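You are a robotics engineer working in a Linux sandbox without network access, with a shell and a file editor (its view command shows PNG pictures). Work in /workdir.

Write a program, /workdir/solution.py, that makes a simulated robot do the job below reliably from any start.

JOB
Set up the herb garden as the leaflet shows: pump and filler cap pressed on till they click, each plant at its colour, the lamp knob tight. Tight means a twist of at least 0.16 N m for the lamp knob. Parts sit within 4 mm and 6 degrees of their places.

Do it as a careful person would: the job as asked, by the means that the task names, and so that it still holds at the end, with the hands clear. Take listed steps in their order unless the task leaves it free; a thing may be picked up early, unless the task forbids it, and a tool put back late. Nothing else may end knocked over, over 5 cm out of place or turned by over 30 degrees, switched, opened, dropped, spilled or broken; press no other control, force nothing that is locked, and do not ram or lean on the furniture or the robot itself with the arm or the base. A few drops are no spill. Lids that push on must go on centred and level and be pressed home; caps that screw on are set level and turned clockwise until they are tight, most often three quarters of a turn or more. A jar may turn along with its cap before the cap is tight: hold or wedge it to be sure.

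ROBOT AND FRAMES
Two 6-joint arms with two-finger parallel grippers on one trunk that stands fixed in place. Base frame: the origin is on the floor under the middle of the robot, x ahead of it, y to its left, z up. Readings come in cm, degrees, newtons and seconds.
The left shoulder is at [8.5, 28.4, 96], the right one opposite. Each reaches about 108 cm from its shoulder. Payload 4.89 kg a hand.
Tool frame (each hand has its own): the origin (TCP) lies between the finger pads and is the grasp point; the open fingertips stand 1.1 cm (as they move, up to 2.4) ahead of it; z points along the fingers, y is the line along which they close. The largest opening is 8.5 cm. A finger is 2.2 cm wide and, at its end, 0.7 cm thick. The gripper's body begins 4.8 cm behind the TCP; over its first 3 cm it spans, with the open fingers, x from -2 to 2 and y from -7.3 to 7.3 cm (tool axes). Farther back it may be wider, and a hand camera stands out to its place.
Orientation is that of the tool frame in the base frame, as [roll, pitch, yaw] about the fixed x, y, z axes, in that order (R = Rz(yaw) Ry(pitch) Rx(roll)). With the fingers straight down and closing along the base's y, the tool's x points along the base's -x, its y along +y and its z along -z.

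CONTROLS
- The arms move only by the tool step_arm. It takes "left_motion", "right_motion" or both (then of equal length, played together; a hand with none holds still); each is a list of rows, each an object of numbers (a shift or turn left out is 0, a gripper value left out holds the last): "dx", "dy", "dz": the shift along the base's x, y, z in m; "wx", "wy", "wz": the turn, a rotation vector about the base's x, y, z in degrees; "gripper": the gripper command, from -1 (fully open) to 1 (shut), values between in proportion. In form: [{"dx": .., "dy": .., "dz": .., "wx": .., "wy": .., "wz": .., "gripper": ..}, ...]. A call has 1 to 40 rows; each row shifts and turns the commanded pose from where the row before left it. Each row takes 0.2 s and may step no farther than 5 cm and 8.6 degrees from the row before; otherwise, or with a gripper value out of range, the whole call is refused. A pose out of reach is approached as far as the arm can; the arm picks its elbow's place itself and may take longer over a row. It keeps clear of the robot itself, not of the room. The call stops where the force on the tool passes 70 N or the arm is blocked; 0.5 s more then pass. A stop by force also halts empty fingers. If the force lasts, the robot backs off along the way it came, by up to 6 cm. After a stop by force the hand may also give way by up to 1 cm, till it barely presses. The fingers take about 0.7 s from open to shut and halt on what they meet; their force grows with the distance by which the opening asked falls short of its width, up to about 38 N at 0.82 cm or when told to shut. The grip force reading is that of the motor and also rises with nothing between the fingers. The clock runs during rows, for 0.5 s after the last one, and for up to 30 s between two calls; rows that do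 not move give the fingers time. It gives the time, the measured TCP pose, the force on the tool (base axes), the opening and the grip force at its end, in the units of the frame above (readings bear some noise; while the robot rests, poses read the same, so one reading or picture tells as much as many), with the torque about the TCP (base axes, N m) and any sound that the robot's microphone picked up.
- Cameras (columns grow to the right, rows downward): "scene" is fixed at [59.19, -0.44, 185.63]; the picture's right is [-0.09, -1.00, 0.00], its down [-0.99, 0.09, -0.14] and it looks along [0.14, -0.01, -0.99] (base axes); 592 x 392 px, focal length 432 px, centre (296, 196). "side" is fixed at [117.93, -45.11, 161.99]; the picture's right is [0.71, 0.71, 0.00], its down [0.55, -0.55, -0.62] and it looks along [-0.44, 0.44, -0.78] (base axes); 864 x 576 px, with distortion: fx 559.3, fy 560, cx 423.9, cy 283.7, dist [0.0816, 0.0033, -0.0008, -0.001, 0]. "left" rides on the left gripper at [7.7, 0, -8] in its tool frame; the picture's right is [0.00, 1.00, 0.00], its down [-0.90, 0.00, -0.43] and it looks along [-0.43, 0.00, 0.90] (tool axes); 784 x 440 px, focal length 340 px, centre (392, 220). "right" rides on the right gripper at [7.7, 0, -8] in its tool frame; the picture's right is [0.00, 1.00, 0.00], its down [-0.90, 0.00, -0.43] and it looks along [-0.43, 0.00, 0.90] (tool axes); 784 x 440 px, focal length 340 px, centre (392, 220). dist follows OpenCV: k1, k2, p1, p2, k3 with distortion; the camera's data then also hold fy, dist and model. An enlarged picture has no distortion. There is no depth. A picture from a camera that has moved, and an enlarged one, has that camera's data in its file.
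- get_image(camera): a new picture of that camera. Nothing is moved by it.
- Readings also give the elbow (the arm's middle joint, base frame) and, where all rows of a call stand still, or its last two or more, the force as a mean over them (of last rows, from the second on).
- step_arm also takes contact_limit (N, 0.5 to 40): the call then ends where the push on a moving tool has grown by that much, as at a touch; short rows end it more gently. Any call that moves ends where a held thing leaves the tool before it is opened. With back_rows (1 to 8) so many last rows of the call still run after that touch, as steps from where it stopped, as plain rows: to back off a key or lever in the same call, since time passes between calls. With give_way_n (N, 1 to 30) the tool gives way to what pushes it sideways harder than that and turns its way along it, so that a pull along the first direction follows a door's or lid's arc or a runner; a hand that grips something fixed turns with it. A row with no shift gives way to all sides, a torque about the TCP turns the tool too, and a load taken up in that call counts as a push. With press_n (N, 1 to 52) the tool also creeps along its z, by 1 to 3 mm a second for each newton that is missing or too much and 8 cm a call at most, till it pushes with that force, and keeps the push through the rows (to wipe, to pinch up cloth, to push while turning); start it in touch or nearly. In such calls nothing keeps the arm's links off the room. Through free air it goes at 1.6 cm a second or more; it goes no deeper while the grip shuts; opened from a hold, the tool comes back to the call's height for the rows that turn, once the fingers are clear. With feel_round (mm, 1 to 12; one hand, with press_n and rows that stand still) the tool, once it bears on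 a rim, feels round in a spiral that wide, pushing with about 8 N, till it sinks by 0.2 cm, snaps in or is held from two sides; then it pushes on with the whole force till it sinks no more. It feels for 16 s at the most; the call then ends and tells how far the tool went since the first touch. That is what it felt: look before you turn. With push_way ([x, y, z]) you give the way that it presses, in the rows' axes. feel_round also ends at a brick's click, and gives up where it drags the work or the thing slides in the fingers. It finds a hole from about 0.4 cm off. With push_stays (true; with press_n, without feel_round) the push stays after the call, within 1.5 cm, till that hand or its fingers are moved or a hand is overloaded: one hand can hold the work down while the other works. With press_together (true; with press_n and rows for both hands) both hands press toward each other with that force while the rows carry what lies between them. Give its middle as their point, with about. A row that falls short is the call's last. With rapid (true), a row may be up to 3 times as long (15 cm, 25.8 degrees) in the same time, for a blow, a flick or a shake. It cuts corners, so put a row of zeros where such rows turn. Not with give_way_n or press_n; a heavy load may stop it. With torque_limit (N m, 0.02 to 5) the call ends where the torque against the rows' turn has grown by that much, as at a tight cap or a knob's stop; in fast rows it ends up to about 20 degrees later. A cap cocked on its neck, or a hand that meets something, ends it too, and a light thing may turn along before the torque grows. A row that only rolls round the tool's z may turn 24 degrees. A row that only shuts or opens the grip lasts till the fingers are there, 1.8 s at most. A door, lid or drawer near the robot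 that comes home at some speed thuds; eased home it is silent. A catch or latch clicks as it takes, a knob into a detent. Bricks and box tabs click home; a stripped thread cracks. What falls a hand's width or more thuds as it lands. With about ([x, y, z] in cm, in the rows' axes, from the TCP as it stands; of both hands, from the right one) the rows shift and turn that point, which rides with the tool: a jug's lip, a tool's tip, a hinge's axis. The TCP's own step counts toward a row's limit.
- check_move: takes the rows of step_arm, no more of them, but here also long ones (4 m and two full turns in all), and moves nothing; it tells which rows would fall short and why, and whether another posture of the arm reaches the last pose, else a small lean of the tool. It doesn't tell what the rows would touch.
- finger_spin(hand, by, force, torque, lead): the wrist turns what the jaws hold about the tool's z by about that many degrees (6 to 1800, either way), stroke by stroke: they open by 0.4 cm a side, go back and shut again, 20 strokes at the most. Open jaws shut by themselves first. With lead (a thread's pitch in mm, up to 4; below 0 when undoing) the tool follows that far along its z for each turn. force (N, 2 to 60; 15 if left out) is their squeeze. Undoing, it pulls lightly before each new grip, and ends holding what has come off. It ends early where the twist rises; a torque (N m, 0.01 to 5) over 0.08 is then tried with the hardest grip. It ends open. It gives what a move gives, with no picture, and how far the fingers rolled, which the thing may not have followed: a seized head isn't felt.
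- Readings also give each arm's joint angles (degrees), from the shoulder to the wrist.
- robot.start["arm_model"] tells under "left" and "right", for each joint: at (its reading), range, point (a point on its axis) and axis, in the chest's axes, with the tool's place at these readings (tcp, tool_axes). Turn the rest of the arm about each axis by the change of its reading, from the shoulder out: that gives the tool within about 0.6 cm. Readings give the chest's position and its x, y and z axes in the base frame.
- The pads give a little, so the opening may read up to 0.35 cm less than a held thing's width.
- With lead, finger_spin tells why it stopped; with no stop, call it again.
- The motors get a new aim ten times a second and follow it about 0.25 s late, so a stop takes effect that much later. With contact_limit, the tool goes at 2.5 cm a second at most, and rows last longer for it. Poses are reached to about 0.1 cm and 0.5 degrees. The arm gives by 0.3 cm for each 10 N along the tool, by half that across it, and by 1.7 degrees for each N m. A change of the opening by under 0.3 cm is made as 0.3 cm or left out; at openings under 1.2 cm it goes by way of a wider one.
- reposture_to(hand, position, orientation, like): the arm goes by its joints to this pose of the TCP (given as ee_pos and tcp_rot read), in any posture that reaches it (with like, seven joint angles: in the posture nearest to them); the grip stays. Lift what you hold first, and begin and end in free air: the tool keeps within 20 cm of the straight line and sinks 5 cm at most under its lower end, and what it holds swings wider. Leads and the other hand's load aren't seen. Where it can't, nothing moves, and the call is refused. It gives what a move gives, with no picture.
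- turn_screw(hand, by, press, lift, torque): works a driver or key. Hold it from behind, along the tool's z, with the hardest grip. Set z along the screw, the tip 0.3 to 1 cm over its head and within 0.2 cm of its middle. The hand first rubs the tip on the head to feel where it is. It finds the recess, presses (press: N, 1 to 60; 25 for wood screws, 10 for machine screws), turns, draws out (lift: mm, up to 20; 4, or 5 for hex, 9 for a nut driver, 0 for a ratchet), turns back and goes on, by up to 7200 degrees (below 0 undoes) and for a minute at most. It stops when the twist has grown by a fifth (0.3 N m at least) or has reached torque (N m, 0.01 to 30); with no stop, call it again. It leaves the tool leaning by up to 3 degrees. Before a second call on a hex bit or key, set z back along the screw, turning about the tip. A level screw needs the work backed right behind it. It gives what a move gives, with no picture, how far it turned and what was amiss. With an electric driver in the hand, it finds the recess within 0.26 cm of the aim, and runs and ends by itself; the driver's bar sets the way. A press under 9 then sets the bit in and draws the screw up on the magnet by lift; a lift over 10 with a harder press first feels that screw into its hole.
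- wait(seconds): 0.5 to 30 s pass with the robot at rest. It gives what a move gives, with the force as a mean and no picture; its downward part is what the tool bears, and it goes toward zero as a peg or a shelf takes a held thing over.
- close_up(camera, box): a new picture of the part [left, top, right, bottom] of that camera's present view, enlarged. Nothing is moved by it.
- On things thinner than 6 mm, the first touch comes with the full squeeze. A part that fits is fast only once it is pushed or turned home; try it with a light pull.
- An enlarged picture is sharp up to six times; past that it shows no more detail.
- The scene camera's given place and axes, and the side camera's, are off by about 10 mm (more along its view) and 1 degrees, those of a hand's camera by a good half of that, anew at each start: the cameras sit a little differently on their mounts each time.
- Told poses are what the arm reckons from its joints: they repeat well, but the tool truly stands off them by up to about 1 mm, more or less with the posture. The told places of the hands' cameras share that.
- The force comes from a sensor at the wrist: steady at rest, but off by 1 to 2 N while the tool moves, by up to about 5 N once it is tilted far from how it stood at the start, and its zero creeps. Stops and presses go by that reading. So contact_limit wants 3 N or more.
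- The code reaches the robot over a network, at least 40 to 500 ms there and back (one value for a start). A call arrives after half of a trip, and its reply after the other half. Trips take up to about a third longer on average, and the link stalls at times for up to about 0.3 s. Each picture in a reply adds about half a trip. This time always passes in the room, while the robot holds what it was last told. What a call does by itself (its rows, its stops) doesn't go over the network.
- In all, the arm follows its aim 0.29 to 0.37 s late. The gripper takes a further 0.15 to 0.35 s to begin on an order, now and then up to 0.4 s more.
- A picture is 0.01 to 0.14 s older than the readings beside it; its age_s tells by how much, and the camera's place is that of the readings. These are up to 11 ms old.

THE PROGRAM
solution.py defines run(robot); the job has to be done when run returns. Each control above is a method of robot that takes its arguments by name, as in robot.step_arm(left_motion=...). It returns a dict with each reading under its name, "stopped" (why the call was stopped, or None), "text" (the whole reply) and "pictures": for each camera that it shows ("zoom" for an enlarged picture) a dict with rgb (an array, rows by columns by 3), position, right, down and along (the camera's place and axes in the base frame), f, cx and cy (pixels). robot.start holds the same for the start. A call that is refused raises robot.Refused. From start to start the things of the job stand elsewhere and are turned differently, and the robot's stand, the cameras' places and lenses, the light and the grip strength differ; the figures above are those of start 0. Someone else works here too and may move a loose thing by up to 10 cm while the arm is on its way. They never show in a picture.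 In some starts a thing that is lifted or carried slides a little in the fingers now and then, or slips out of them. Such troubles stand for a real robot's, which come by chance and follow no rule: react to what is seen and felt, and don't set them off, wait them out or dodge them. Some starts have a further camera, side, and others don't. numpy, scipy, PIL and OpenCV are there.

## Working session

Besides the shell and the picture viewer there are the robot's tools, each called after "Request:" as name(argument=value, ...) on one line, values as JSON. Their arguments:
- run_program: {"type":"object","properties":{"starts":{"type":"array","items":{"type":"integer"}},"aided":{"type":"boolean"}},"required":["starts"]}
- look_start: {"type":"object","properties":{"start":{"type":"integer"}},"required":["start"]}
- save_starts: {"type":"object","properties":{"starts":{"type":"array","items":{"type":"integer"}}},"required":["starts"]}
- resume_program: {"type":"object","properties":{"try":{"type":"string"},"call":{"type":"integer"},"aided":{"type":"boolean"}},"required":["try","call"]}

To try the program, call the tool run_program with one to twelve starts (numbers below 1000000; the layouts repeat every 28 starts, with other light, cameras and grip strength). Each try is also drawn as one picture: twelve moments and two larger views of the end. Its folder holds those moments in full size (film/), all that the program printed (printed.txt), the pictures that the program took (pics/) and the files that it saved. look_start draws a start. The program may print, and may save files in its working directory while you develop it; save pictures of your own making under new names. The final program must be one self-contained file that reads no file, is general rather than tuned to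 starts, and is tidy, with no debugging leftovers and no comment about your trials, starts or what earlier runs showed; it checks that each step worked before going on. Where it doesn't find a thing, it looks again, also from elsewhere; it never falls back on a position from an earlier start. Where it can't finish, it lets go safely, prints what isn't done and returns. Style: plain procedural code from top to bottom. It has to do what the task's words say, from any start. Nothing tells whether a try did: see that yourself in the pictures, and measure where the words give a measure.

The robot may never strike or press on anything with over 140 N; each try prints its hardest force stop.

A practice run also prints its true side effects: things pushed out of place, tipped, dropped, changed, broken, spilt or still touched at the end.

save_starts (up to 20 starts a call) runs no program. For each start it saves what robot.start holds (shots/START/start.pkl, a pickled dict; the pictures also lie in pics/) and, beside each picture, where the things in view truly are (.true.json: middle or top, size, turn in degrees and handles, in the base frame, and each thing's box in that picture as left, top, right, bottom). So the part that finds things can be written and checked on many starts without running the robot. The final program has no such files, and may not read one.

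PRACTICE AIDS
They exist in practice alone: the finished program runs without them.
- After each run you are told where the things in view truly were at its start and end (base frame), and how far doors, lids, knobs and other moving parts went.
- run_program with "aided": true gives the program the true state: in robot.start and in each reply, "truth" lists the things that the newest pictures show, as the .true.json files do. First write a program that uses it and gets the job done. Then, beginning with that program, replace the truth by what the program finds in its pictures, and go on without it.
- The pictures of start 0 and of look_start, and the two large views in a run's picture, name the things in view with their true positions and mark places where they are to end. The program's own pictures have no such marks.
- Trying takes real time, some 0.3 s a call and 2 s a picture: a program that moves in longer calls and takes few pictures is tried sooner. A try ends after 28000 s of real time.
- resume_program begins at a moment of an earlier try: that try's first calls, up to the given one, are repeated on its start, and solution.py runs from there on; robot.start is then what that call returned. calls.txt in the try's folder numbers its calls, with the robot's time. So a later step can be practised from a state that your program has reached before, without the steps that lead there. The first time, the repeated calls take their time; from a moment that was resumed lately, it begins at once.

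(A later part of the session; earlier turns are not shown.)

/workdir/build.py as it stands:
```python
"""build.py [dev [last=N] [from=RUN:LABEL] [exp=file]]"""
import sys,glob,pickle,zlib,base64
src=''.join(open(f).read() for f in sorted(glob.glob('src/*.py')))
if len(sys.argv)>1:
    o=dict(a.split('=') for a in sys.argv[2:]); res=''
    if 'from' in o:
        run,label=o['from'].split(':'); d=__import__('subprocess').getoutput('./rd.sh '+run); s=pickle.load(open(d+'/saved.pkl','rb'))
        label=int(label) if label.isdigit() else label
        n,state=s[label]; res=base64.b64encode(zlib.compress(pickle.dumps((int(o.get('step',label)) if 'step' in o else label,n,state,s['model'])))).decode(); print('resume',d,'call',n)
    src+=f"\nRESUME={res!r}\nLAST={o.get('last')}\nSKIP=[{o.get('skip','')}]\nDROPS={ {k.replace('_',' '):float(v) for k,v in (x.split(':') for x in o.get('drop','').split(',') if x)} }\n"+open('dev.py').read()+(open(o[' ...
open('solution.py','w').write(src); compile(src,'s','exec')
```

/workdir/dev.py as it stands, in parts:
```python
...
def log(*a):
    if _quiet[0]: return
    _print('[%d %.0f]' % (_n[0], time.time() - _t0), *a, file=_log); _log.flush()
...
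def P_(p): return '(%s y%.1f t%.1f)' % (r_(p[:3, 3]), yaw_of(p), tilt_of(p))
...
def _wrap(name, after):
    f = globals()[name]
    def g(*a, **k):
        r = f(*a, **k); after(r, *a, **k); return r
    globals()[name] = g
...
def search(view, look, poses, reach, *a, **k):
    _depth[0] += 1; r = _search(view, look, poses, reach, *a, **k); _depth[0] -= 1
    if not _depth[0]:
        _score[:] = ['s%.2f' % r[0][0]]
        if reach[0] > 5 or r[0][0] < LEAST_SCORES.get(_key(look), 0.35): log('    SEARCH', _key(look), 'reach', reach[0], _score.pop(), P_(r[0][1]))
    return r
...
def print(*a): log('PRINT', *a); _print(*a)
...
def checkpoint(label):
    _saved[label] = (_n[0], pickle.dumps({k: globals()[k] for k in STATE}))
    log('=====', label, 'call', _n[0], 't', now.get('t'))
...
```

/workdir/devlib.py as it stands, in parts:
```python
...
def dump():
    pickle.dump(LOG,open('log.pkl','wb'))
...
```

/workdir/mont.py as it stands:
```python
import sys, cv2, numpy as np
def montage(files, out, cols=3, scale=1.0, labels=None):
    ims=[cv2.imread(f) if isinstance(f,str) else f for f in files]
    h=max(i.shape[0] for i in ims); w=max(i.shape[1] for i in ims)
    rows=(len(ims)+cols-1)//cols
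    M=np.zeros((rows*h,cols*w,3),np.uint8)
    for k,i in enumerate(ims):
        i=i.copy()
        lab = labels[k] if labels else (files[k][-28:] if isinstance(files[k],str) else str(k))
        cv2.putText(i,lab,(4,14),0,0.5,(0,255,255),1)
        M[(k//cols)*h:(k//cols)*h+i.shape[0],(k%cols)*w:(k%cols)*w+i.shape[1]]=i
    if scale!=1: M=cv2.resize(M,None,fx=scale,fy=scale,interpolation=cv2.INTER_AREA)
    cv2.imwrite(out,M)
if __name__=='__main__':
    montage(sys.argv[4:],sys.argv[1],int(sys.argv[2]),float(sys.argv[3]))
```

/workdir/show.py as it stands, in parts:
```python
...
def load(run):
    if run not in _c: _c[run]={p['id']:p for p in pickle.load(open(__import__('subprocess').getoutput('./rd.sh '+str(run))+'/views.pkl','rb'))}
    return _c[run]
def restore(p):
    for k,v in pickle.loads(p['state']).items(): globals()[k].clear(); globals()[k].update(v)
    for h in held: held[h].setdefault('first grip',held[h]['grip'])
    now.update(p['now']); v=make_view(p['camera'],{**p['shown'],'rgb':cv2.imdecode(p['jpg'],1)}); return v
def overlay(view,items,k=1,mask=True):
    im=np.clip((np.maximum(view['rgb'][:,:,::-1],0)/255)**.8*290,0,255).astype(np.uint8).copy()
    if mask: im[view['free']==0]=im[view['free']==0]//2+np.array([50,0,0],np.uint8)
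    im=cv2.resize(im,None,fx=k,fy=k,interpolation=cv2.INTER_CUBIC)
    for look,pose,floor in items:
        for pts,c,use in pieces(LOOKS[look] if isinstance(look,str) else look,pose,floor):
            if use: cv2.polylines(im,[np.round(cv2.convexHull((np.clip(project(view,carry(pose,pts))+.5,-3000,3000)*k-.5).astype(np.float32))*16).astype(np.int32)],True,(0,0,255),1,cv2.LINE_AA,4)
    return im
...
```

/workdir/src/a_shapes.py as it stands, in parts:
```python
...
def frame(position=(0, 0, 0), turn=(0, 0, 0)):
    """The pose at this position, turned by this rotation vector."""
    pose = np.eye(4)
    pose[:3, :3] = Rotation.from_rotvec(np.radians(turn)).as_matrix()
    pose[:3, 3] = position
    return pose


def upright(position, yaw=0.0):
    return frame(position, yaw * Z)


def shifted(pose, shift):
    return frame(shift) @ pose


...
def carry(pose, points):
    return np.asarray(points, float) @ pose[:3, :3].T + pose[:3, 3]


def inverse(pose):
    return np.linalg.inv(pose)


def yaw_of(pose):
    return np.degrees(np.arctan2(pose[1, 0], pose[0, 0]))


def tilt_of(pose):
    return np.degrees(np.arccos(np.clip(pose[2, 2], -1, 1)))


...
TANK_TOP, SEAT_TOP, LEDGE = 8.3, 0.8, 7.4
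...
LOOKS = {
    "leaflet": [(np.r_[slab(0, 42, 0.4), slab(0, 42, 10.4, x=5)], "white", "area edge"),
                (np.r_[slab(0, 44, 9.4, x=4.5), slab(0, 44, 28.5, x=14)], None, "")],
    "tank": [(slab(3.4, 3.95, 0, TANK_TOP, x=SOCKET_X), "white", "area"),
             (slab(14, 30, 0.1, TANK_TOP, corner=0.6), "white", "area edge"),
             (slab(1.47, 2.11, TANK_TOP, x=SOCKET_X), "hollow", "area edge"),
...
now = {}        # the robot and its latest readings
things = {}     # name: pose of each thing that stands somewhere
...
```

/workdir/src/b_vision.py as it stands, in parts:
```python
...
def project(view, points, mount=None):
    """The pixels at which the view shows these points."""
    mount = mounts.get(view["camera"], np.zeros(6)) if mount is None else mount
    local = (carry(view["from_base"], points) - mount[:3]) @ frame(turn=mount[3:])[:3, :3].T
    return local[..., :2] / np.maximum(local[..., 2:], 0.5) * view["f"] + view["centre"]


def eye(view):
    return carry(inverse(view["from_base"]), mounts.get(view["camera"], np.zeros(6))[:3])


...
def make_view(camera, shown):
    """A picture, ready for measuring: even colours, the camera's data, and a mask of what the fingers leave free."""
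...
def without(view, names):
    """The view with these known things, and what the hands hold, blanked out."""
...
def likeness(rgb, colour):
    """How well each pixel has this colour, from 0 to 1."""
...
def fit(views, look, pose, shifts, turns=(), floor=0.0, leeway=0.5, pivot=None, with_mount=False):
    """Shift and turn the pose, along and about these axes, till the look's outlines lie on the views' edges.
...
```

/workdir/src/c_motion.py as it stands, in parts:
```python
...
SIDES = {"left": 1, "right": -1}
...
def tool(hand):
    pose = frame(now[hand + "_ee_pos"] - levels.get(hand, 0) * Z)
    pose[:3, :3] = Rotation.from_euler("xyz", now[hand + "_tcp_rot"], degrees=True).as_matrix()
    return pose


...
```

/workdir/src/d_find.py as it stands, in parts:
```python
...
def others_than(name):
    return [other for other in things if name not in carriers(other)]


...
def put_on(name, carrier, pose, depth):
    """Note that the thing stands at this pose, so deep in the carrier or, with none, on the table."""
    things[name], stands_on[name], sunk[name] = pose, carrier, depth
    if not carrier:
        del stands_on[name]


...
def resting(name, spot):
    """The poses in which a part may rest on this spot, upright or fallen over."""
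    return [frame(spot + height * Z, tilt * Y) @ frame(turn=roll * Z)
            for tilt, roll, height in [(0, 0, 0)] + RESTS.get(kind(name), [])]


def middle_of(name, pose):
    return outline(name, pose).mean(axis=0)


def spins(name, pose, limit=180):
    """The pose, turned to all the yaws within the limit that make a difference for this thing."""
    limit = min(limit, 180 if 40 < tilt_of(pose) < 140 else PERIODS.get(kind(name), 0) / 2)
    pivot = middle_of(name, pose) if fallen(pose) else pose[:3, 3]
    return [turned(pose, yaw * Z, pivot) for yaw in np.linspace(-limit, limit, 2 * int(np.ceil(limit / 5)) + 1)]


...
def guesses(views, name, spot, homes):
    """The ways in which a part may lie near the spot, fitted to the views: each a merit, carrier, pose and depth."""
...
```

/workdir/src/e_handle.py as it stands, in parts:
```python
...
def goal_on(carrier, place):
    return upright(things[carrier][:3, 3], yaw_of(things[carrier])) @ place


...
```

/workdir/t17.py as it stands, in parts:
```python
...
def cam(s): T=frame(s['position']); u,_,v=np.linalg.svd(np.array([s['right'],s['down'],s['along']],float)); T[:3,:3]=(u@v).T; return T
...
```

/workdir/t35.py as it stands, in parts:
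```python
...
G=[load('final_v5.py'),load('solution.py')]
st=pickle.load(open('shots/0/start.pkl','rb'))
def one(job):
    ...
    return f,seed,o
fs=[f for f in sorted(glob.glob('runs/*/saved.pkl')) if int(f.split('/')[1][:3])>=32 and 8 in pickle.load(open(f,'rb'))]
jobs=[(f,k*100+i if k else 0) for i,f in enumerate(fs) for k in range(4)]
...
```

View /workdir/v/a.png

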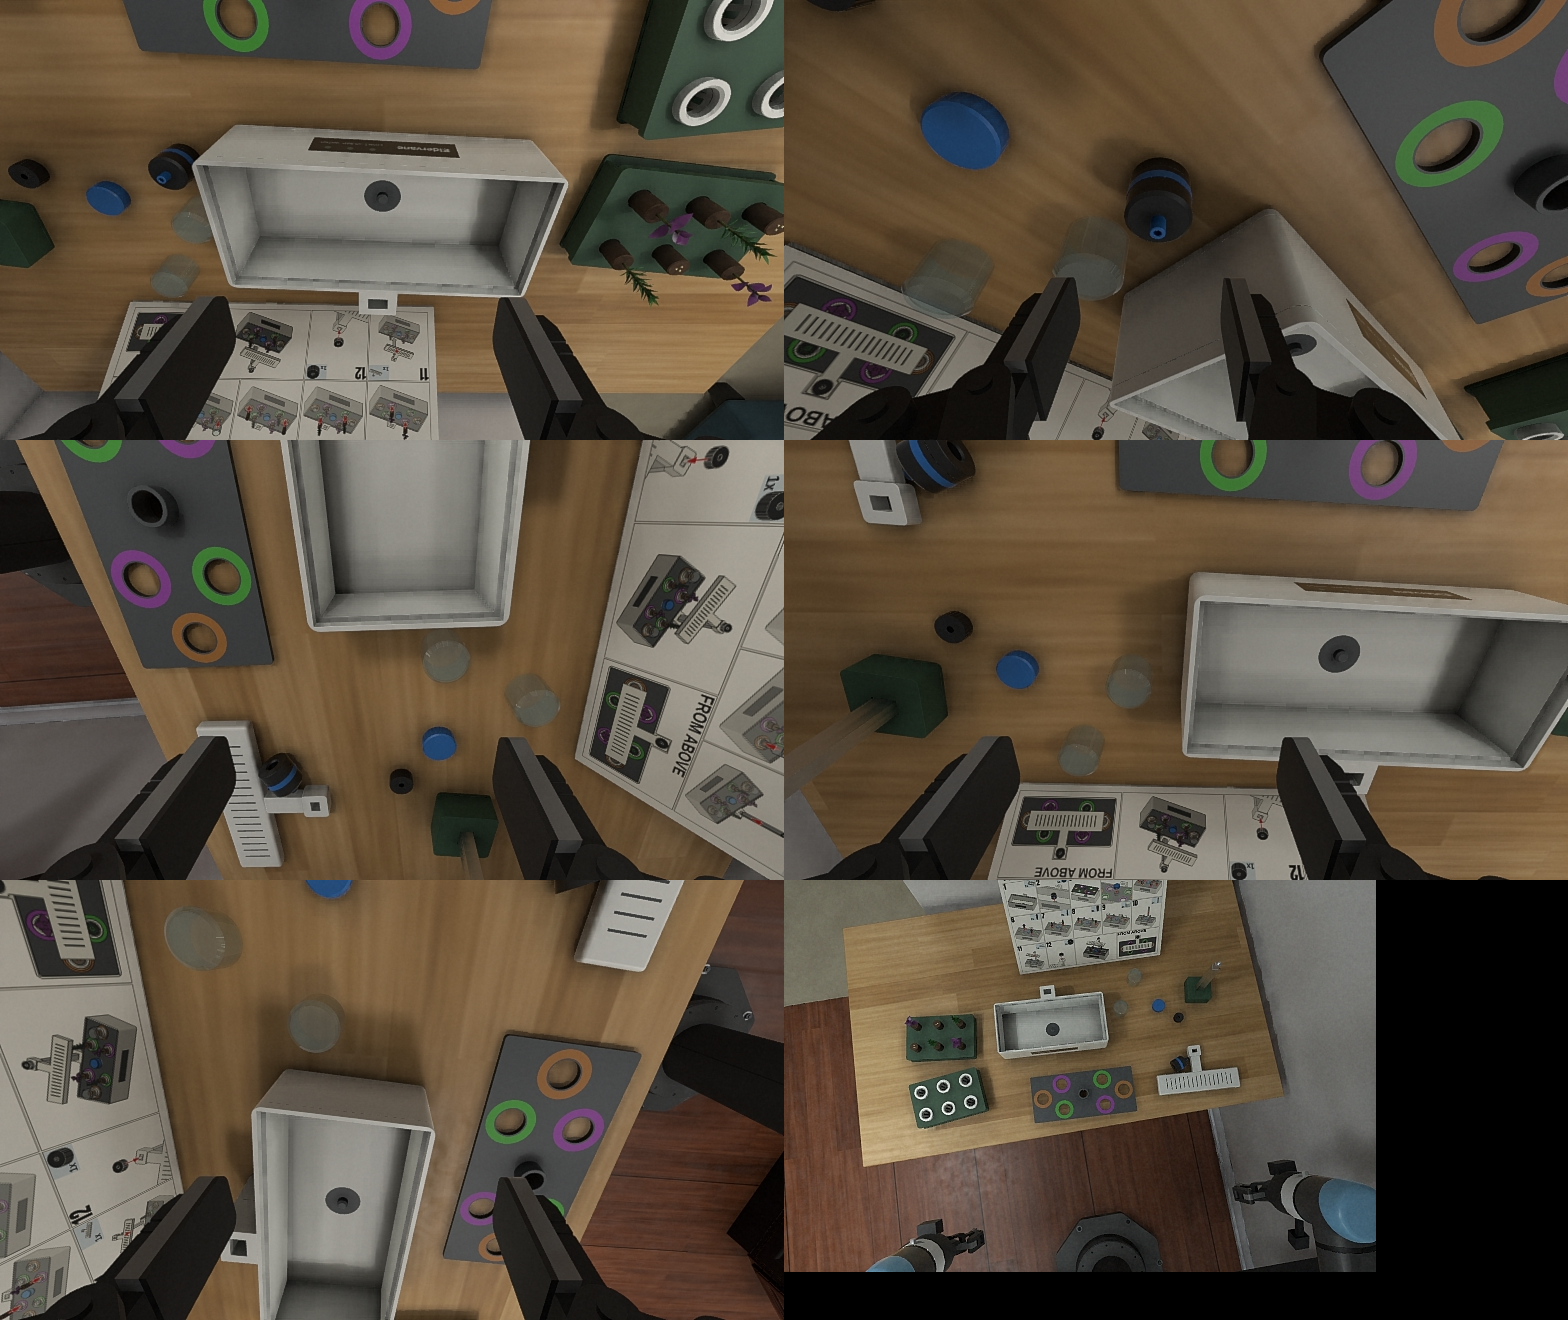

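```bash
cd /workdir && cat > exp_short.py <<'E'

_recover = recover; _tries = [0]
def recover(*a):
    _tries[0] += 1
    if _tries[0] > 1: raise RuntimeError('enough')
    checkpoint('lost')
    return _recover(*a)
_wrap('search_table', lambda r, v, name, *a: log('TABLE', v['id'], name, None if r is None else P_(r)))
E
python3 build.py dev last=2 exp=exp_short.py; cat lg.sh rd.sh sm.sh; cat t30.py | head -50
```

```text
#!/bin/bash
# lg.sh RUN from to : log lines between call numbers
awk -v a=$2 -v b=$3 '{ if (match($0,/^\[[0-9]+/)) n=substr($0,2,RLENGTH-1)+0; if (n>=a && n<=b) print }' $(./rd.sh $1)/log.txt | sed -e 's/^\[\([0-9]*\) [0-9]*\] */\1 /' -e 's/ 74.00 / /' -e 's/ y0.0 t0.0)/)/' -e 's/ t0.0)/)/' -e 's/stopped in row/STOP/' -e 's/ hand): the force on the tool changed by/)/' | cut -c1-${4:-150}
#!/bin/bash
# rd.sh 21 | 21s3 -> run folder(s)
if [[ $1 == *s* ]]; then echo runs/$(printf %03d ${1%s*})_start${1#*s}; else ls -dv runs/$(printf %03d $1)_*; fi
#!/bin/bash
# sm.sh RUN... : short summary of a run
for d in $(for r in "$@"; do ./rd.sh $r; done); do echo "== $d"
python3 - $d/log.txt <<'PY'
import sys,re
L=open(sys.argv[1]).read().split('\n'); out=[]; high=''; q=''; hold=''; last=''
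for l in L:
    m=re.match(r'\[(\d+) (\d+)\] *(.*)',l)
    if not m:
        if l.strip() and 'Error' in l or 'Trouble' in l or 'Slipped' in l: out.append('\n  !! '+l[:200])
        continue
    n,t,s=m.groups()
    if s.startswith('lower'): high+=s.split()[-1]+','
    elif s.startswith('fit'): q=re.search(r' q([\d.]+)',s).group(1)
    elif s.startswith('MOVED') or 'crack' in s or 'STOP' in s.upper() and 'as was asked' not in s and 'twist at' not in s and 'it sank and bears' not in s: out.append('\n  %s %s\n '%(n,s[:60] if s[0]=='M' else s[:30]+'..'+s[-110:]))
    elif s.startswith('HOLD'): hold=' '.join(s.split()[-6:-4])
    elif s.startswith('INSTALLED'):
        w=s.split(); v=[float(x) for x in w[-4:]]
        o=(v[0]**2+v[1]**2)**.5; hs=[float(x) for x in high[:-1].split(',') if x]; odd=len(hs)!=1 or not -.15<hs[0]<.3 and not (w[1]=='knob' and .45<hs[0]<.8) or o>.45 or not v[3]
        out.append('%s@%s h%s q%s o%.1f%s;'%(w[1][:4]+(w[-5] if len(w)>6 else ''),n,high[:-1],q[1:] if q[0]=='0' else q,o,'' if v[3] else ' NOTSEEN') if odd else '.'); high=''
    elif s.startswith(('PRINT','REFUSED','GUESS','DROP')) or s.startswith('TRUTH') and int(s.split()[-1])>20: out.append('\n  %s %s'%(n,s[:85])) if s!=last else 0; last=s
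    elif s.startswith('===== end'): out.append('\n  '+s+' real '+t)
print(' '.join(out))
PY
done
exec(open('t22.py').read().rsplit("if __name__",1)[0])
for d in sorted(glob.glob('runs/03[234]*')):
    run=d[6:8]+'s'+d.split('start')[1]; R=load(run); k=[i for i,p in R.items() if p['camera']=='left'][6:7]+[i for i,p in R.items() if p['camera']=='right'][6:9]
    restore(R[k[0]]); t=table['right']+3; out=[t]
    for i in k:
        v=restore(R[i]); table['right']=t; measure_side(v); t=table['right']; out.append(t)
    print(run,np.round(out,1)); _c.pop(run)
```

Request:
run_program(starts=[100], aided=true)

```text
start 100: the program ran to its end; ended at 149 s after 59 calls; force stops 0; side effects: none; picture: runs/056_start100/film.png
truly, at the start (base frame, cm): garden tank middle [91.6, 5.8, 78.1], turned -93.0 degrees; planting deck middle [69.9, 0.3, 75.1], turned -93.0 degrees; grow basket middle [71.1, 43.1, 76.9], turned -84.0 degrees; purple basil seedling middle [96.1, 43.3, 78.8], turned -97.0 degrees; grow basket middle [71.7, 36.9, 76.9], turned -84.0 degrees; purple basil seedling middle [88.5, 31.7, 78.8], turned -47.0 degrees; grow basket middle [72.4, 30.8, 76.9], turned -84.0 degrees; rosemary seedling middle [94.7, 31.0, 79.9], turned 3.0 degrees; grow basket middle [77.2, 43.8, 76.9], turned -84.0 degrees; rosemary seedling middle [89.2, 37.9, 79.9], turned 53.0 degrees; grow basket middle [77.9, 37.6, 76.9], turned -84.0 degrees; seed plug middle [89.9, 44.0, 77.2], turned 103.0 degrees; grow basket middle [78.6, 31.5, 76.9], turned -84.0 degrees; seed plug middle [95.4, 37.2, 77.2], turned 153.0 degrees; clear dome middle [92.5, -14.4, 75.8], turned -86.0 degrees; clear dome middle [101.1, -20.0, 75.8], turned -93.0 degrees
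truly, at the end (base frame, cm): garden tank middle [91.6, 5.8, 78.1], turned -93.0 degrees; planting deck middle [69.9, 0.3, 75.1], turned -93.0 degrees; grow basket middle [71.1, 43.1, 76.9], turned -84.0 degrees; purple basil seedling middle [96.1, 43.3, 78.8], turned -97.0 degrees; grow basket middle [71.7, 36.9, 76.9], turned -84.0 degrees; purple basil seedling middle [88.5, 31.7, 78.8], turned -47.0 degrees; grow basket middle [72.4, 30.8, 76.9], turned -84.0 degrees; rosemary seedling middle [94.7, 31.0, 79.9], turned 3.0 degrees; grow basket middle [77.2, 43.8, 76.9], turned -84.0 degrees; rosemary seedling middle [89.2, 37.9, 79.9], turned 53.0 degrees; grow basket middle [77.9, 37.6, 76.9], turned -84.0 degrees; seed plug middle [89.9, 44.0, 77.2], turned 103.0 degrees; grow basket middle [78.6, 31.5, 76.9], turned -84.0 degrees; seed plug middle [95.4, 37.2, 77.2], turned 153.0 degrees; clear dome middle [92.5, -14.4, 75.8], turned -86.0 degrees; clear dome middle [101.1, -20.0, 75.8], turned -93.0 degrees
The herb garden is set up.
```

```bash
cd /workdir && python3 build.py && cmp solution.py final_v6.py; cat t22.py; cat runs/055_start100/pics/070_right.json; ls runs/*/cases.pkl | while read f; do python3 -c "
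import pickle,sys
c=pickle.load(open('$f','rb'))
if c: print('$f',[pickle.loads(x)['name'] for x in c])"; done; cat show.py | head -40
```

```text
exec(open('t17.py').read().split("def foreign")[0])
def clean_views(run,hand,ids,ref='34s31'):
    p=next(p for p in load(ref).values() if p['camera']==hand); restore(p)
    T=frame(now[hand+'_ee_pos']); T[:3,:3]=tool(hand)[:3,:3]; rel=inverse(cam(p['shown']))@T
    for d in (things,stands_on,sunk,held,gains,mounts,levels): d.clear()
    def get(i,width=8.5):
        f=f'runs/{run}/pics/{i:03d}_{hand}'; j=json.load(open(f+'.json')); T=cam(j)@rel
        now[hand+'_ee_pos']=T[:3,3]; now[hand+'_tcp_rot']=Rotation.from_matrix(T[:3,:3]).as_euler('xyz',degrees=True); now[hand+'_width']=width
        return make_view(hand,{**j,'rgb':cv2.imread(f+'.png')[:,:,::-1]})
    return get
def calib(get,hand,ids,xy,yaw):
    views=[get(i) for i in ids]; things['deck']=upright((*xy,TABLE_HEIGHT),yaw); locate(views[0],'deck')
    pose,share=fit(views,LOOKS['deck'],things['deck'],[X,Y,Z],[Z],leeway=1.2,with_mount=True); levels[hand]=pose[2,3]-TABLE_HEIGHT
    print('calib',share,np.round(mounts[hand],2),round(levels[hand],2))
if __name__=='__main__':
    ids=sorted(int(f[-12:-9]) for f in glob.glob('runs/039_start48/pics/*_left.png'))[1:7]; print(ids)
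    get=clean_views('039_start48','left',ids); calib(get,'left',ids,(70.2,4.8),-4)
    _fit=fit
    def fit(*a,**k):
        r=_fit(*a,**k); print('   %.2f'%r[1],*[np.round(x,2) for x in difference(p0,r[0])]); return r
    ims=[]
    for i in (188,203):
        v=get(i,3.5); g=grips('basket 5' if things.setdefault('basket 5',np.eye(4)) is not None else 0,np.eye(4))[0][1]; del things['basket 5']
        held['left']={'name':'basket 5','grip':inverse(g),'width':3.5}; p0=part_pose('left'); print(i,np.round(p0[:3,3],2))
        measure_grip('left',v); print('  now:',*[np.round(x,2) for x in difference(p0,part_pose('left'))])
        ims+=[overlay(v,[('basket',p0,0)],3)[600:1200,850:1350],overlay(v,[('basket',part_pose('left'),0)],3)[600:1200,850:1350]]
    montage(ims,'v/a.png',4,.75,['nominal','result']*2)
{"position": [87.98, -0.52, 105.32], "right": [0.996, -0.0898, -0.0028], "down": [-0.0798, -0.8988, 0.4311], "along": [-0.0413, -0.4291, -0.9023], "f": 339.5, "cx": 392.0, "cy": 220.0, "age_s": 0.051}runs/026_start11/cases.pkl ['basket 1', 'basket 2', 'basket 3', 'basket 4', 'basket 5', 'basket 6', 'basket 6', 'basket 6', 'basket 6', 'basket 6', 'basket 6']
runs/027_start11/cases.pkl ['basket 4', 'basket 6', 'basil 1', 'basil 2', 'rosemary 1', 'rosemary 2', 'seed plug 1', 'seed plug 1', 'seed plug 1', 'seed plug 2', 'dome 1']
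runs/028_start6/cases.pkl ['dome 1', 'dome 2', 'dome 2', 'dome 2', 'lamp', 'lamp', 'lamp', 'lamp', 'lamp', 'lamp', 'lamp', 'lamp', 'lamp', 'lamp', 'lamp', 'lamp', 'lamp', 'lamp', 'lamp', 'lamp', 'lamp', 'lamp', 'lamp', 'lamp', 'knob', 'knob']
runs/029_start6/cases.pkl ['dome 2', 'dome 2', 'dome 2', 'dome 2', 'dome 2', 'dome 2', 'dome 2', 'dome 2', 'dome 2', 'dome 2', 'dome 2', 'dome 2', 'post', 'post', 'post', 'post', 'post', 'lamp']
runs/030_start1/cases.pkl ['pump']
runs/030_start12/cases.pkl ['pump', 'pump', 'pump', 'deck', 'cap']
runs/030_start13/cases.pkl ['pump', 'deck', 'cap', 'cap']
runs/031_start13/cases.pkl ['cap']
runs/032_start1/cases.pkl ['basket 1']
runs/032_start9/cases.pkl ['basket 6']
runs/033_start30/cases.pkl ['basket 4']
runs/034_start32/cases.pkl ['lamp']
runs/034_start35/cases.pkl ['basket 1', 'basket 1']
runs/043_start104/cases.pkl ['basket 6']
runs/048_start132/cases.pkl ['seed plug 2', 'seed plug 2', 'seed plug 2', 'seed plug 2', 'seed plug 2', 'seed plug 2', 'seed plug 2', 'seed plug 2', 'seed plug 2']
"""show.py RUN id id ... [cols=3] [scale=.8] [crop=l,t,r,b] [plain=1] -> v/a.png"""
import sys,glob,pickle
exec(''.join(open(f).read() for f in sorted(glob.glob('src/*.py'))))
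from mont import montage
_c={}
def load(run):
    if run not in _c: _c[run]={p['id']:p for p in pickle.load(open(__import__('subprocess').getoutput('./rd.sh '+str(run))+'/views.pkl','rb'))}
    return _c[run]
def restore(p):
    for k,v in pickle.loads(p['state']).items(): globals()[k].clear(); globals()[k].update(v)
    for h in held: held[h].setdefault('first grip',held[h]['grip'])
    now.update(p['now']); v=make_view(p['camera'],{**p['shown'],'rgb':cv2.imdecode(p['jpg'],1)}); return v
def overlay(view,items,k=1,mask=True):
    im=np.clip((np.maximum(view['rgb'][:,:,::-1],0)/255)**.8*290,0,255).astype(np.uint8).copy()
    if mask: im[view['free']==0]=im[view['free']==0]//2+np.array([50,0,0],np.uint8)
    im=cv2.resize(im,None,fx=k,fy=k,interpolation=cv2.INTER_CUBIC)
    for look,pose,floor in items:
        for pts,c,use in pieces(LOOKS[look] if isinstance(look,str) else look,pose,floor):
            if use: cv2.polylines(im,[np.round(cv2.convexHull((np.clip(project(view,carry(pose,pts))+.5,-3000,3000)*k-.5).astype(np.float32))*16).astype(np.int32)],True,(0,0,255),1,cv2.LINE_AA,4)
    return im
if __name__=='__main__':
    o=dict(a.split('=') for a in sys.argv[2:] if '=' in a); ids=[a for a in sys.argv[2:] if '=' not in a]; ims=[]
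    k=int(o.get('k',1))
    for i in ids:
        run,j=i.split(':') if ':' in i else (sys.argv[1],i)
        p=load(run)[min(load(run),key=lambda k:abs(k-int(j)))]; v=restore(p); im=overlay(v,[] if 'plain' in o else [d for d in p['drawn'] if d[0] in LOOKS],k,'plain' not in o)
        if 'crop' in o: l,t,r,b=[int(x)*k for x in o['crop'].split(',')]; im=im[t:b,l:r]
        ims.append(im)
    montage(ims,o.get('out','v/a.png'),int(o.get('cols',3)),float(o.get('scale',.7)),ids)
```

```bash
cd /workdir && cat t17.py; cat > t36.py <<'E'
exec(open('t17.py').read().split("def foreign")[0])
import types
R=load('56'); 
def setup(rundir='runs/055_start100',ref='56'):
    R=load(ref); rel={}
    for hand in SIDES:
        p=next(p for p in R.values() if p['camera']==hand); restore(p)
        T=frame(now[hand+'_ee_pos']); T[:3,:3]=tool(hand)[:3,:3]; rel[hand]=inverse(cam(p['shown']))@T
    s=pickle.load(open(glob.glob('runs/0%s_*'%ref)[0]+'/saved.pkl','rb'))
    for k,v in pickle.loads(s[1][1]).items(): globals()[k].clear(); globals()[k].update(v)
    st=pickle.load(open('shots/0/start.pkl','rb'))
    now.update({k:v for k,v in st.items() if k!='pictures'},robot=types.SimpleNamespace(start=dict(st,arm_model=s['model'])))
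    def get(i,width=8.5):
        f=glob.glob(f'{rundir}/pics/{i:03d}_*.png')[0][:-4]; hand=f.split('_')[-1]; j=json.load(open(f+'.json'))
        if hand!='scene':
            T=cam(j)@rel[hand]
            now[hand+'_ee_pos']=T[:3,3]; now[hand+'_tcp_rot']=Rotation.from_matrix(T[:3,:3]).as_euler('xyz',degrees=True); now[hand+'_width']=width
        return make_view(hand,{**j,'rgb':cv2.imread(f+'.png')[:,:,::-1]})
    return get
if __name__=='__main__':
    get=setup(); print('pump was',things['pump'][:3,3].round(1),'lamp',things['lamp'][:3,3].round(1),yaw_of(things['lamp']))
    put_on('pump',None,upright((86,-12,74)),0)
    for i in (78,80,83,85,88,92,94,96,99,101,104,106,108,111,113,115,118,121,124,126,129):
        v=get(i); view=without(v,others_than('pump')); found=[]
        for pose in resting('pump',np.array([90,0,74.])):
            found+=search(view,LOOKS['pump'],spins('pump',pose),(35,60),74,'wood',count=3)
        found.sort(key=lambda e:-e[0])
        print(i,v['camera'],eye(v).round(0),' | '.join('%.2f %s t%.0f'%(s,middle_of('pump',p)[:2].round(1),tilt_of(p)) for s,p in found[:3]))
E
python3 t36.py
```

```text
import json
exec(open('show.py').read().split("if __name__")[0])
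def cam(s): T=frame(s['position']); u,_,v=np.linalg.svd(np.array([s['right'],s['down'],s['along']],float)); T[:3,:3]=(u@v).T; return T
def foreign(f,ref):
    p=load('37s24')[ref]; restore(p); T=frame(now['right_ee_pos']); T[:3,:3]=tool('right')[:3,:3]; rel=inverse(cam(p['shown']))@T
    j=json.load(open(f+'.json')); T=cam(j)@rel
    now['right_ee_pos']=T[:3,3]; now['right_tcp_rot']=Rotation.from_matrix(T[:3,:3]).as_euler('xyz',degrees=True)
    return make_view('right',{**p['shown'],**j,'rgb':cv2.imread(f+'.png')[:,:,::-1]})
if __name__=='__main__':
  ims=[]
  for f in ('runs/036_start24/pics/359_right','runs/036_start24/pics/366_right'):
    v=foreign(f,321); p0=part_pose('right'); print(f[-9:],np.round(p0[:3,3],2)); res=[]
    for dz in (0,-.7,-1.4,-2.1):
        for pitch in (0,-4,4,-8,8):
            s=turned(shifted(p0,dz*Z),pitch*tool('right')[:3,1],carry(tool('right'),1.5*Z))
            pose,sh=fit([v],LOOKS['post'],s,[X,Y,Z],[X,Y],leeway=.4,pivot=carry(tool('right'),1.5*Z)); res.append((sh,dz,pitch,pose))
    res.sort(key=lambda e:-e[0])
    for sh,dz,pi,pose in res[:4]: print('  %.2f'%sh,dz,pi,*[np.round(x,2) for x in difference(p0,pose)])
    measure_grip('right',v); print('  now:',*[np.round(x,2) for x in difference(p0,part_pose('right'))])
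    ims+=[overlay(v,[('post',p0,0)],1)[:,300:490],overlay(v,[('post',res[0][3],0)],1)[:,300:490]]
  montage(ims,'v/a.png',4,1.5,['nominal','best']*2)
pump was [ 86.1 -14.6  74. ] lamp [ 76.9 -32.9  74. ] -3.525497249345546
78 scene [ 60.   2. 186.] 0.36 [ 87.3 -31.7] t90 | 0.33 [ 75.8 -28.4] t0 | 0.32 [ 74.4 -28.1] t90
80 left [ 58.  10. 112.] 0.33 [ 74.8 -27. ] t0 | 0.32 [ 74.6 -27.4] t90 | 0.31 [ 72.9 -24.8] t90
83 left [ 58.  35. 112.] 0.09 [72.9 14.8] t90 | 0.09 [73.1 14.7] t90 | 0.08 [66.1 15. ] t90
85 left [ 76.  35. 112.] 0.17 [76.4 13.6] t0 | 0.17 [75.2 13.8] t90 | 0.17 [77.1 13.4] t90
88 left [ 76.  10. 112.] 0.41 [ 75.5 -26.4] t90 | 0.37 [ 74.7 -26.9] t0 | 0.35 [ 73.7 -25.2] t90
92 right [ 75. -16. 107.] 0.37 [ 74.7 -29.4] t90 | 0.31 [ 74.  -26.7] t90 | 0.31 [ 74.  -27.6] t0
94 right [ 63. -26. 107.] 0.38 [ 73.8 -27.6] t0 | 0.34 [ 74.3 -29.4] t90 | 0.34 [ 74.1 -27.6] t90
96 right [ 74. -37. 107.] 0.37 [ 74.2 -28.5] t90 | 0.36 [ 74.6 -30.1] t0 | 0.30 [ 74.  -27.2] t90
99 right [ 58.  -9. 111.] 0.35 [ 73.9 -27.6] t0 | 0.32 [ 74.7 -27.7] t90 | 0.31 [ 74.4 -27.7] t90
101 right [ 58. -34. 111.] 0.48 [ 73.7 -27.8] t0 | 0.43 [ 74.2 -27.5] t90 | 0.41 [ 73.9 -27.7] t90
104 right [ 75. -17. 107.] 0.38 [ 74.7 -29.5] t90 | 0.31 [ 73.6 -26.7] t90 | 0.31 [ 74.  -27.6] t0
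106 right [ 63. -27. 107.] 0.39 [ 73.7 -27.7] t0 | 0.35 [ 74.1 -27.6] t90 | 0.35 [ 74.4 -29.4] t90
108 right [ 74. -38. 107.] 0.34 [ 74.2 -28.5] t90 | 0.33 [ 74.6 -30.1] t0 | 0.30 [ 74.  -27.2] t90
111 right [ 76. -34. 111.] 0.45 [ 74.7 -29.9] t0 | 0.39 [ 74.4 -28.8] t90 | 0.38 [ 74.7 -29.6] t0
113 right [ 76. -20. 107.] 0.40 [ 74.5 -29.4] t90 | 0.34 [ 75.9 -29.8] t90 | 0.32 [ 73.9 -27.6] t0
115 right [ 64. -29. 107.] 0.42 [ 73.7 -27.8] t0 | 0.38 [ 74.  -27.7] t90 | 0.37 [ 74.3 -29.3] t90
118 right [ 75. -40. 107.] 0.38 [ 74.2 -28.6] t90 | 0.37 [ 74.2 -28.5] t90 | 0.32 [ 74.6 -30.2] t0
121 right [ 76.  -9. 111.] 0.33 [ 74.  -26.9] t90 | 0.32 [ 74.1 -27.6] t0 | 0.27 [ 75.  -29.2] t90
124 right [ 89.  -0. 105.] 0.40 [ 73.9 -28.1] t90 | 0.33 [ 74.7 -27.8] t90 | 0.30 [ 75.2 -26.6] t0
126 right [ 76. -10. 105.] 0.46 [ 74.3 -27.4] t0 | 0.36 [ 73.9 -26.6] t90 | 0.34 [ 74.2 -26.6] t90
129 right [ 87. -21. 105.] 0.28 [ 91.7 -23.3] t90 | 0.27 [ 92.1 -24.1] t0 | 0.18 [ 89.3 -10.5] t90
```

```bash
cd /workdir && cat > t37.py <<'E'
exec(open('t36.py').read().rsplit("if __name__",1)[0])
get=setup(); put_on('pump',None,upright((86,-12,74)),0)
ims=[]
for ids in ((92,94,96),(113,115,118)):
    views=[get(i) for i in ids]
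    homes=[('tank',goal_on('tank',frame(SEAT_TOP*Z)),0)]
    r=sorted(guesses(views,'pump',np.array([74.5,-28,74]),homes),key=lambda e:-e[0])
    for m,c,p,d in r[:5]: print('%.2f'%m,c,middle_of('pump',p).round(1),'t%.0f'%tilt_of(p),p[:3,2].round(2))
    for v in views:
        x,y=project(v,np.array([74.3,-28,76])).astype(int)
        ims.append(overlay(v,[('pump',r[0][2],74),('lamp',things['lamp'],74)],4)[max(4*y-220,0):4*y+220,4*x-250:4*x+250])
montage(ims,'v/a.png',3,1.0,['']*6)
E
python3 t37.py
```

```text
0.70 lamp [ 73.7 -27.9  77.2] t90 [0.91 0.41 0.  ]
0.70 lamp [ 73.3 -27.6  77.9] t0 [0. 0. 1.]
0.67 lamp [ 73.2 -27.6  77.9] t0 [0. 0. 1.]
0.67 tank [ 73.8 -27.4  77.3] t0 [0. 0. 1.]
0.65 lamp [ 73.1 -29.5  77.2] t90 [-0.25  0.97  0.  ]
0.73 lamp [ 73.5 -27.9  77.2] t90 [0.9  0.44 0.  ]
0.72 lamp [ 73.7 -27.8  77.2] t90 [0.92 0.4  0.  ]
0.71 lamp [ 73.4 -27.7  77.9] t0 [0. 0. 1.]
0.70 tank [ 73.4 -27.9  77.3] t0 [0. 0. 1.]
0.70 tank [ 73.8 -27.7  77.3] t0 [0. 0. 1.]
```

View /workdir/v/a.png

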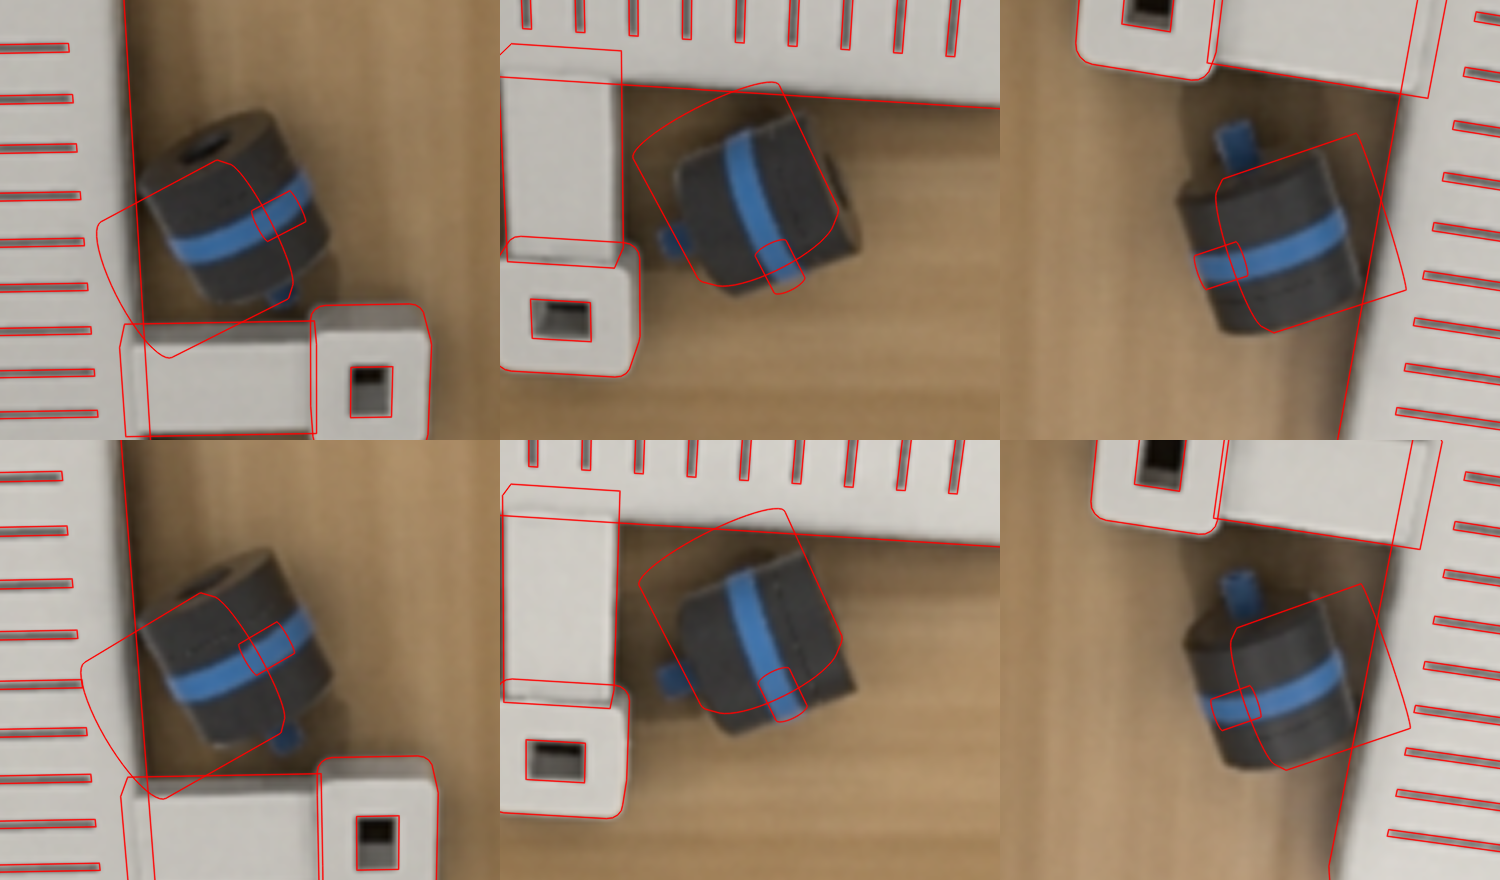

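```bash
cd /workdir && rm -rf src_bak6 && cp -r src src_bak6 && grep -n "pieces(" src/*.py show.py dev.py | cut -c1-170; cat > t38.py <<'E'
exec(open('t36.py').read().rsplit("if __name__",1)[0])
get=setup(); put_on('pump',None,upright((86,-12,74)),0)
views=[get(i) for i in (92,94,96,113,115,118)]
best=(0,None)
for yaw in range(-90,-40,10):
    p=upright((74,-27,74+1.8),yaw)@frame(turn=90*Y); p=shifted(p,(np.array([74.3,-28.3,0])-middle_of('pump',p))*(1,1,0))
    p,s=fit(views,LOOKS['pump'],p,[X,Y],[Z],74,.8,middle_of('pump',p)); print(yaw,round(s,2),middle_of('pump',p).round(2),p[:3,2].round(2))
    best=max(best,(s,p),key=lambda e:e[0])
p=best[1]; pickle.dump(p,open('pump100.pkl','wb'))
zs=np.arange(0.2,3.3,.05)
for v in views[:3]:
    e=carry(inverse(p),eye(v)); d=e[:2]/np.linalg.norm(e[:2])*1.8
    px=project(v,carry(p,[(d[0],d[1],z) for z in zs])).astype(np.float32)
    rgb=cv2.remap(v['rgb'],px[None],None,cv2.INTER_LINEAR)[0]; b=rgb[:,2]-rgb[:,0]; on=zs[b>b.max()/2]; print(on.min().round(2),on.max().round(2),rgb[b.argmax()].round(),rgb[8].round(), likeness(rgb,'black')[[4,8,12,50,55]].round(2))
E
python3 t38.py
```

```text
src/b_vision.py:86:def pieces(look, pose, floor):
src/b_vision.py:106:    main = next(carry(poses[0], points) for points, _, use in pieces(look, poses[0], floor) if "area" in use)
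src/b_vision.py:111:        rays = [(carry(pose, points) - camera, colour, use) for points, colour, use in pieces(look, pose, floor)]
src/b_vision.py:184:               colour, use) for points, colour, use in pieces(look, pose, floor)]
show.py:18:        for pts,c,use in pieces(LOOKS[look] if isinstance(look,str) else look,pose,floor):
-90 0.8 [ 74.22 -28.47  75.8 ] [ 0.38 -0.93  0.  ]
-80 0.8 [ 74.22 -28.46  75.8 ] [ 0.38 -0.93  0.  ]
-70 0.8 [ 74.22 -28.47  75.8 ] [ 0.38 -0.93  0.  ]
-60 0.8 [ 74.22 -28.47  75.8 ] [ 0.38 -0.93  0.  ]
-50 0.8 [ 74.22 -28.46  75.8 ] [ 0.38 -0.93  0.  ]
1.35 2.0 [ 31.  65. 107.] [26. 25. 25.] [1. 1. 1. 1. 1.]
1.4 2.0 [ 35.  73. 119.] [28. 26. 27.] [1. 1. 1. 1. 1.]
1.4 2.0 [ 41.  76. 121.] [39. 38. 38.] [1. 1. 1. 1. 1.]
```

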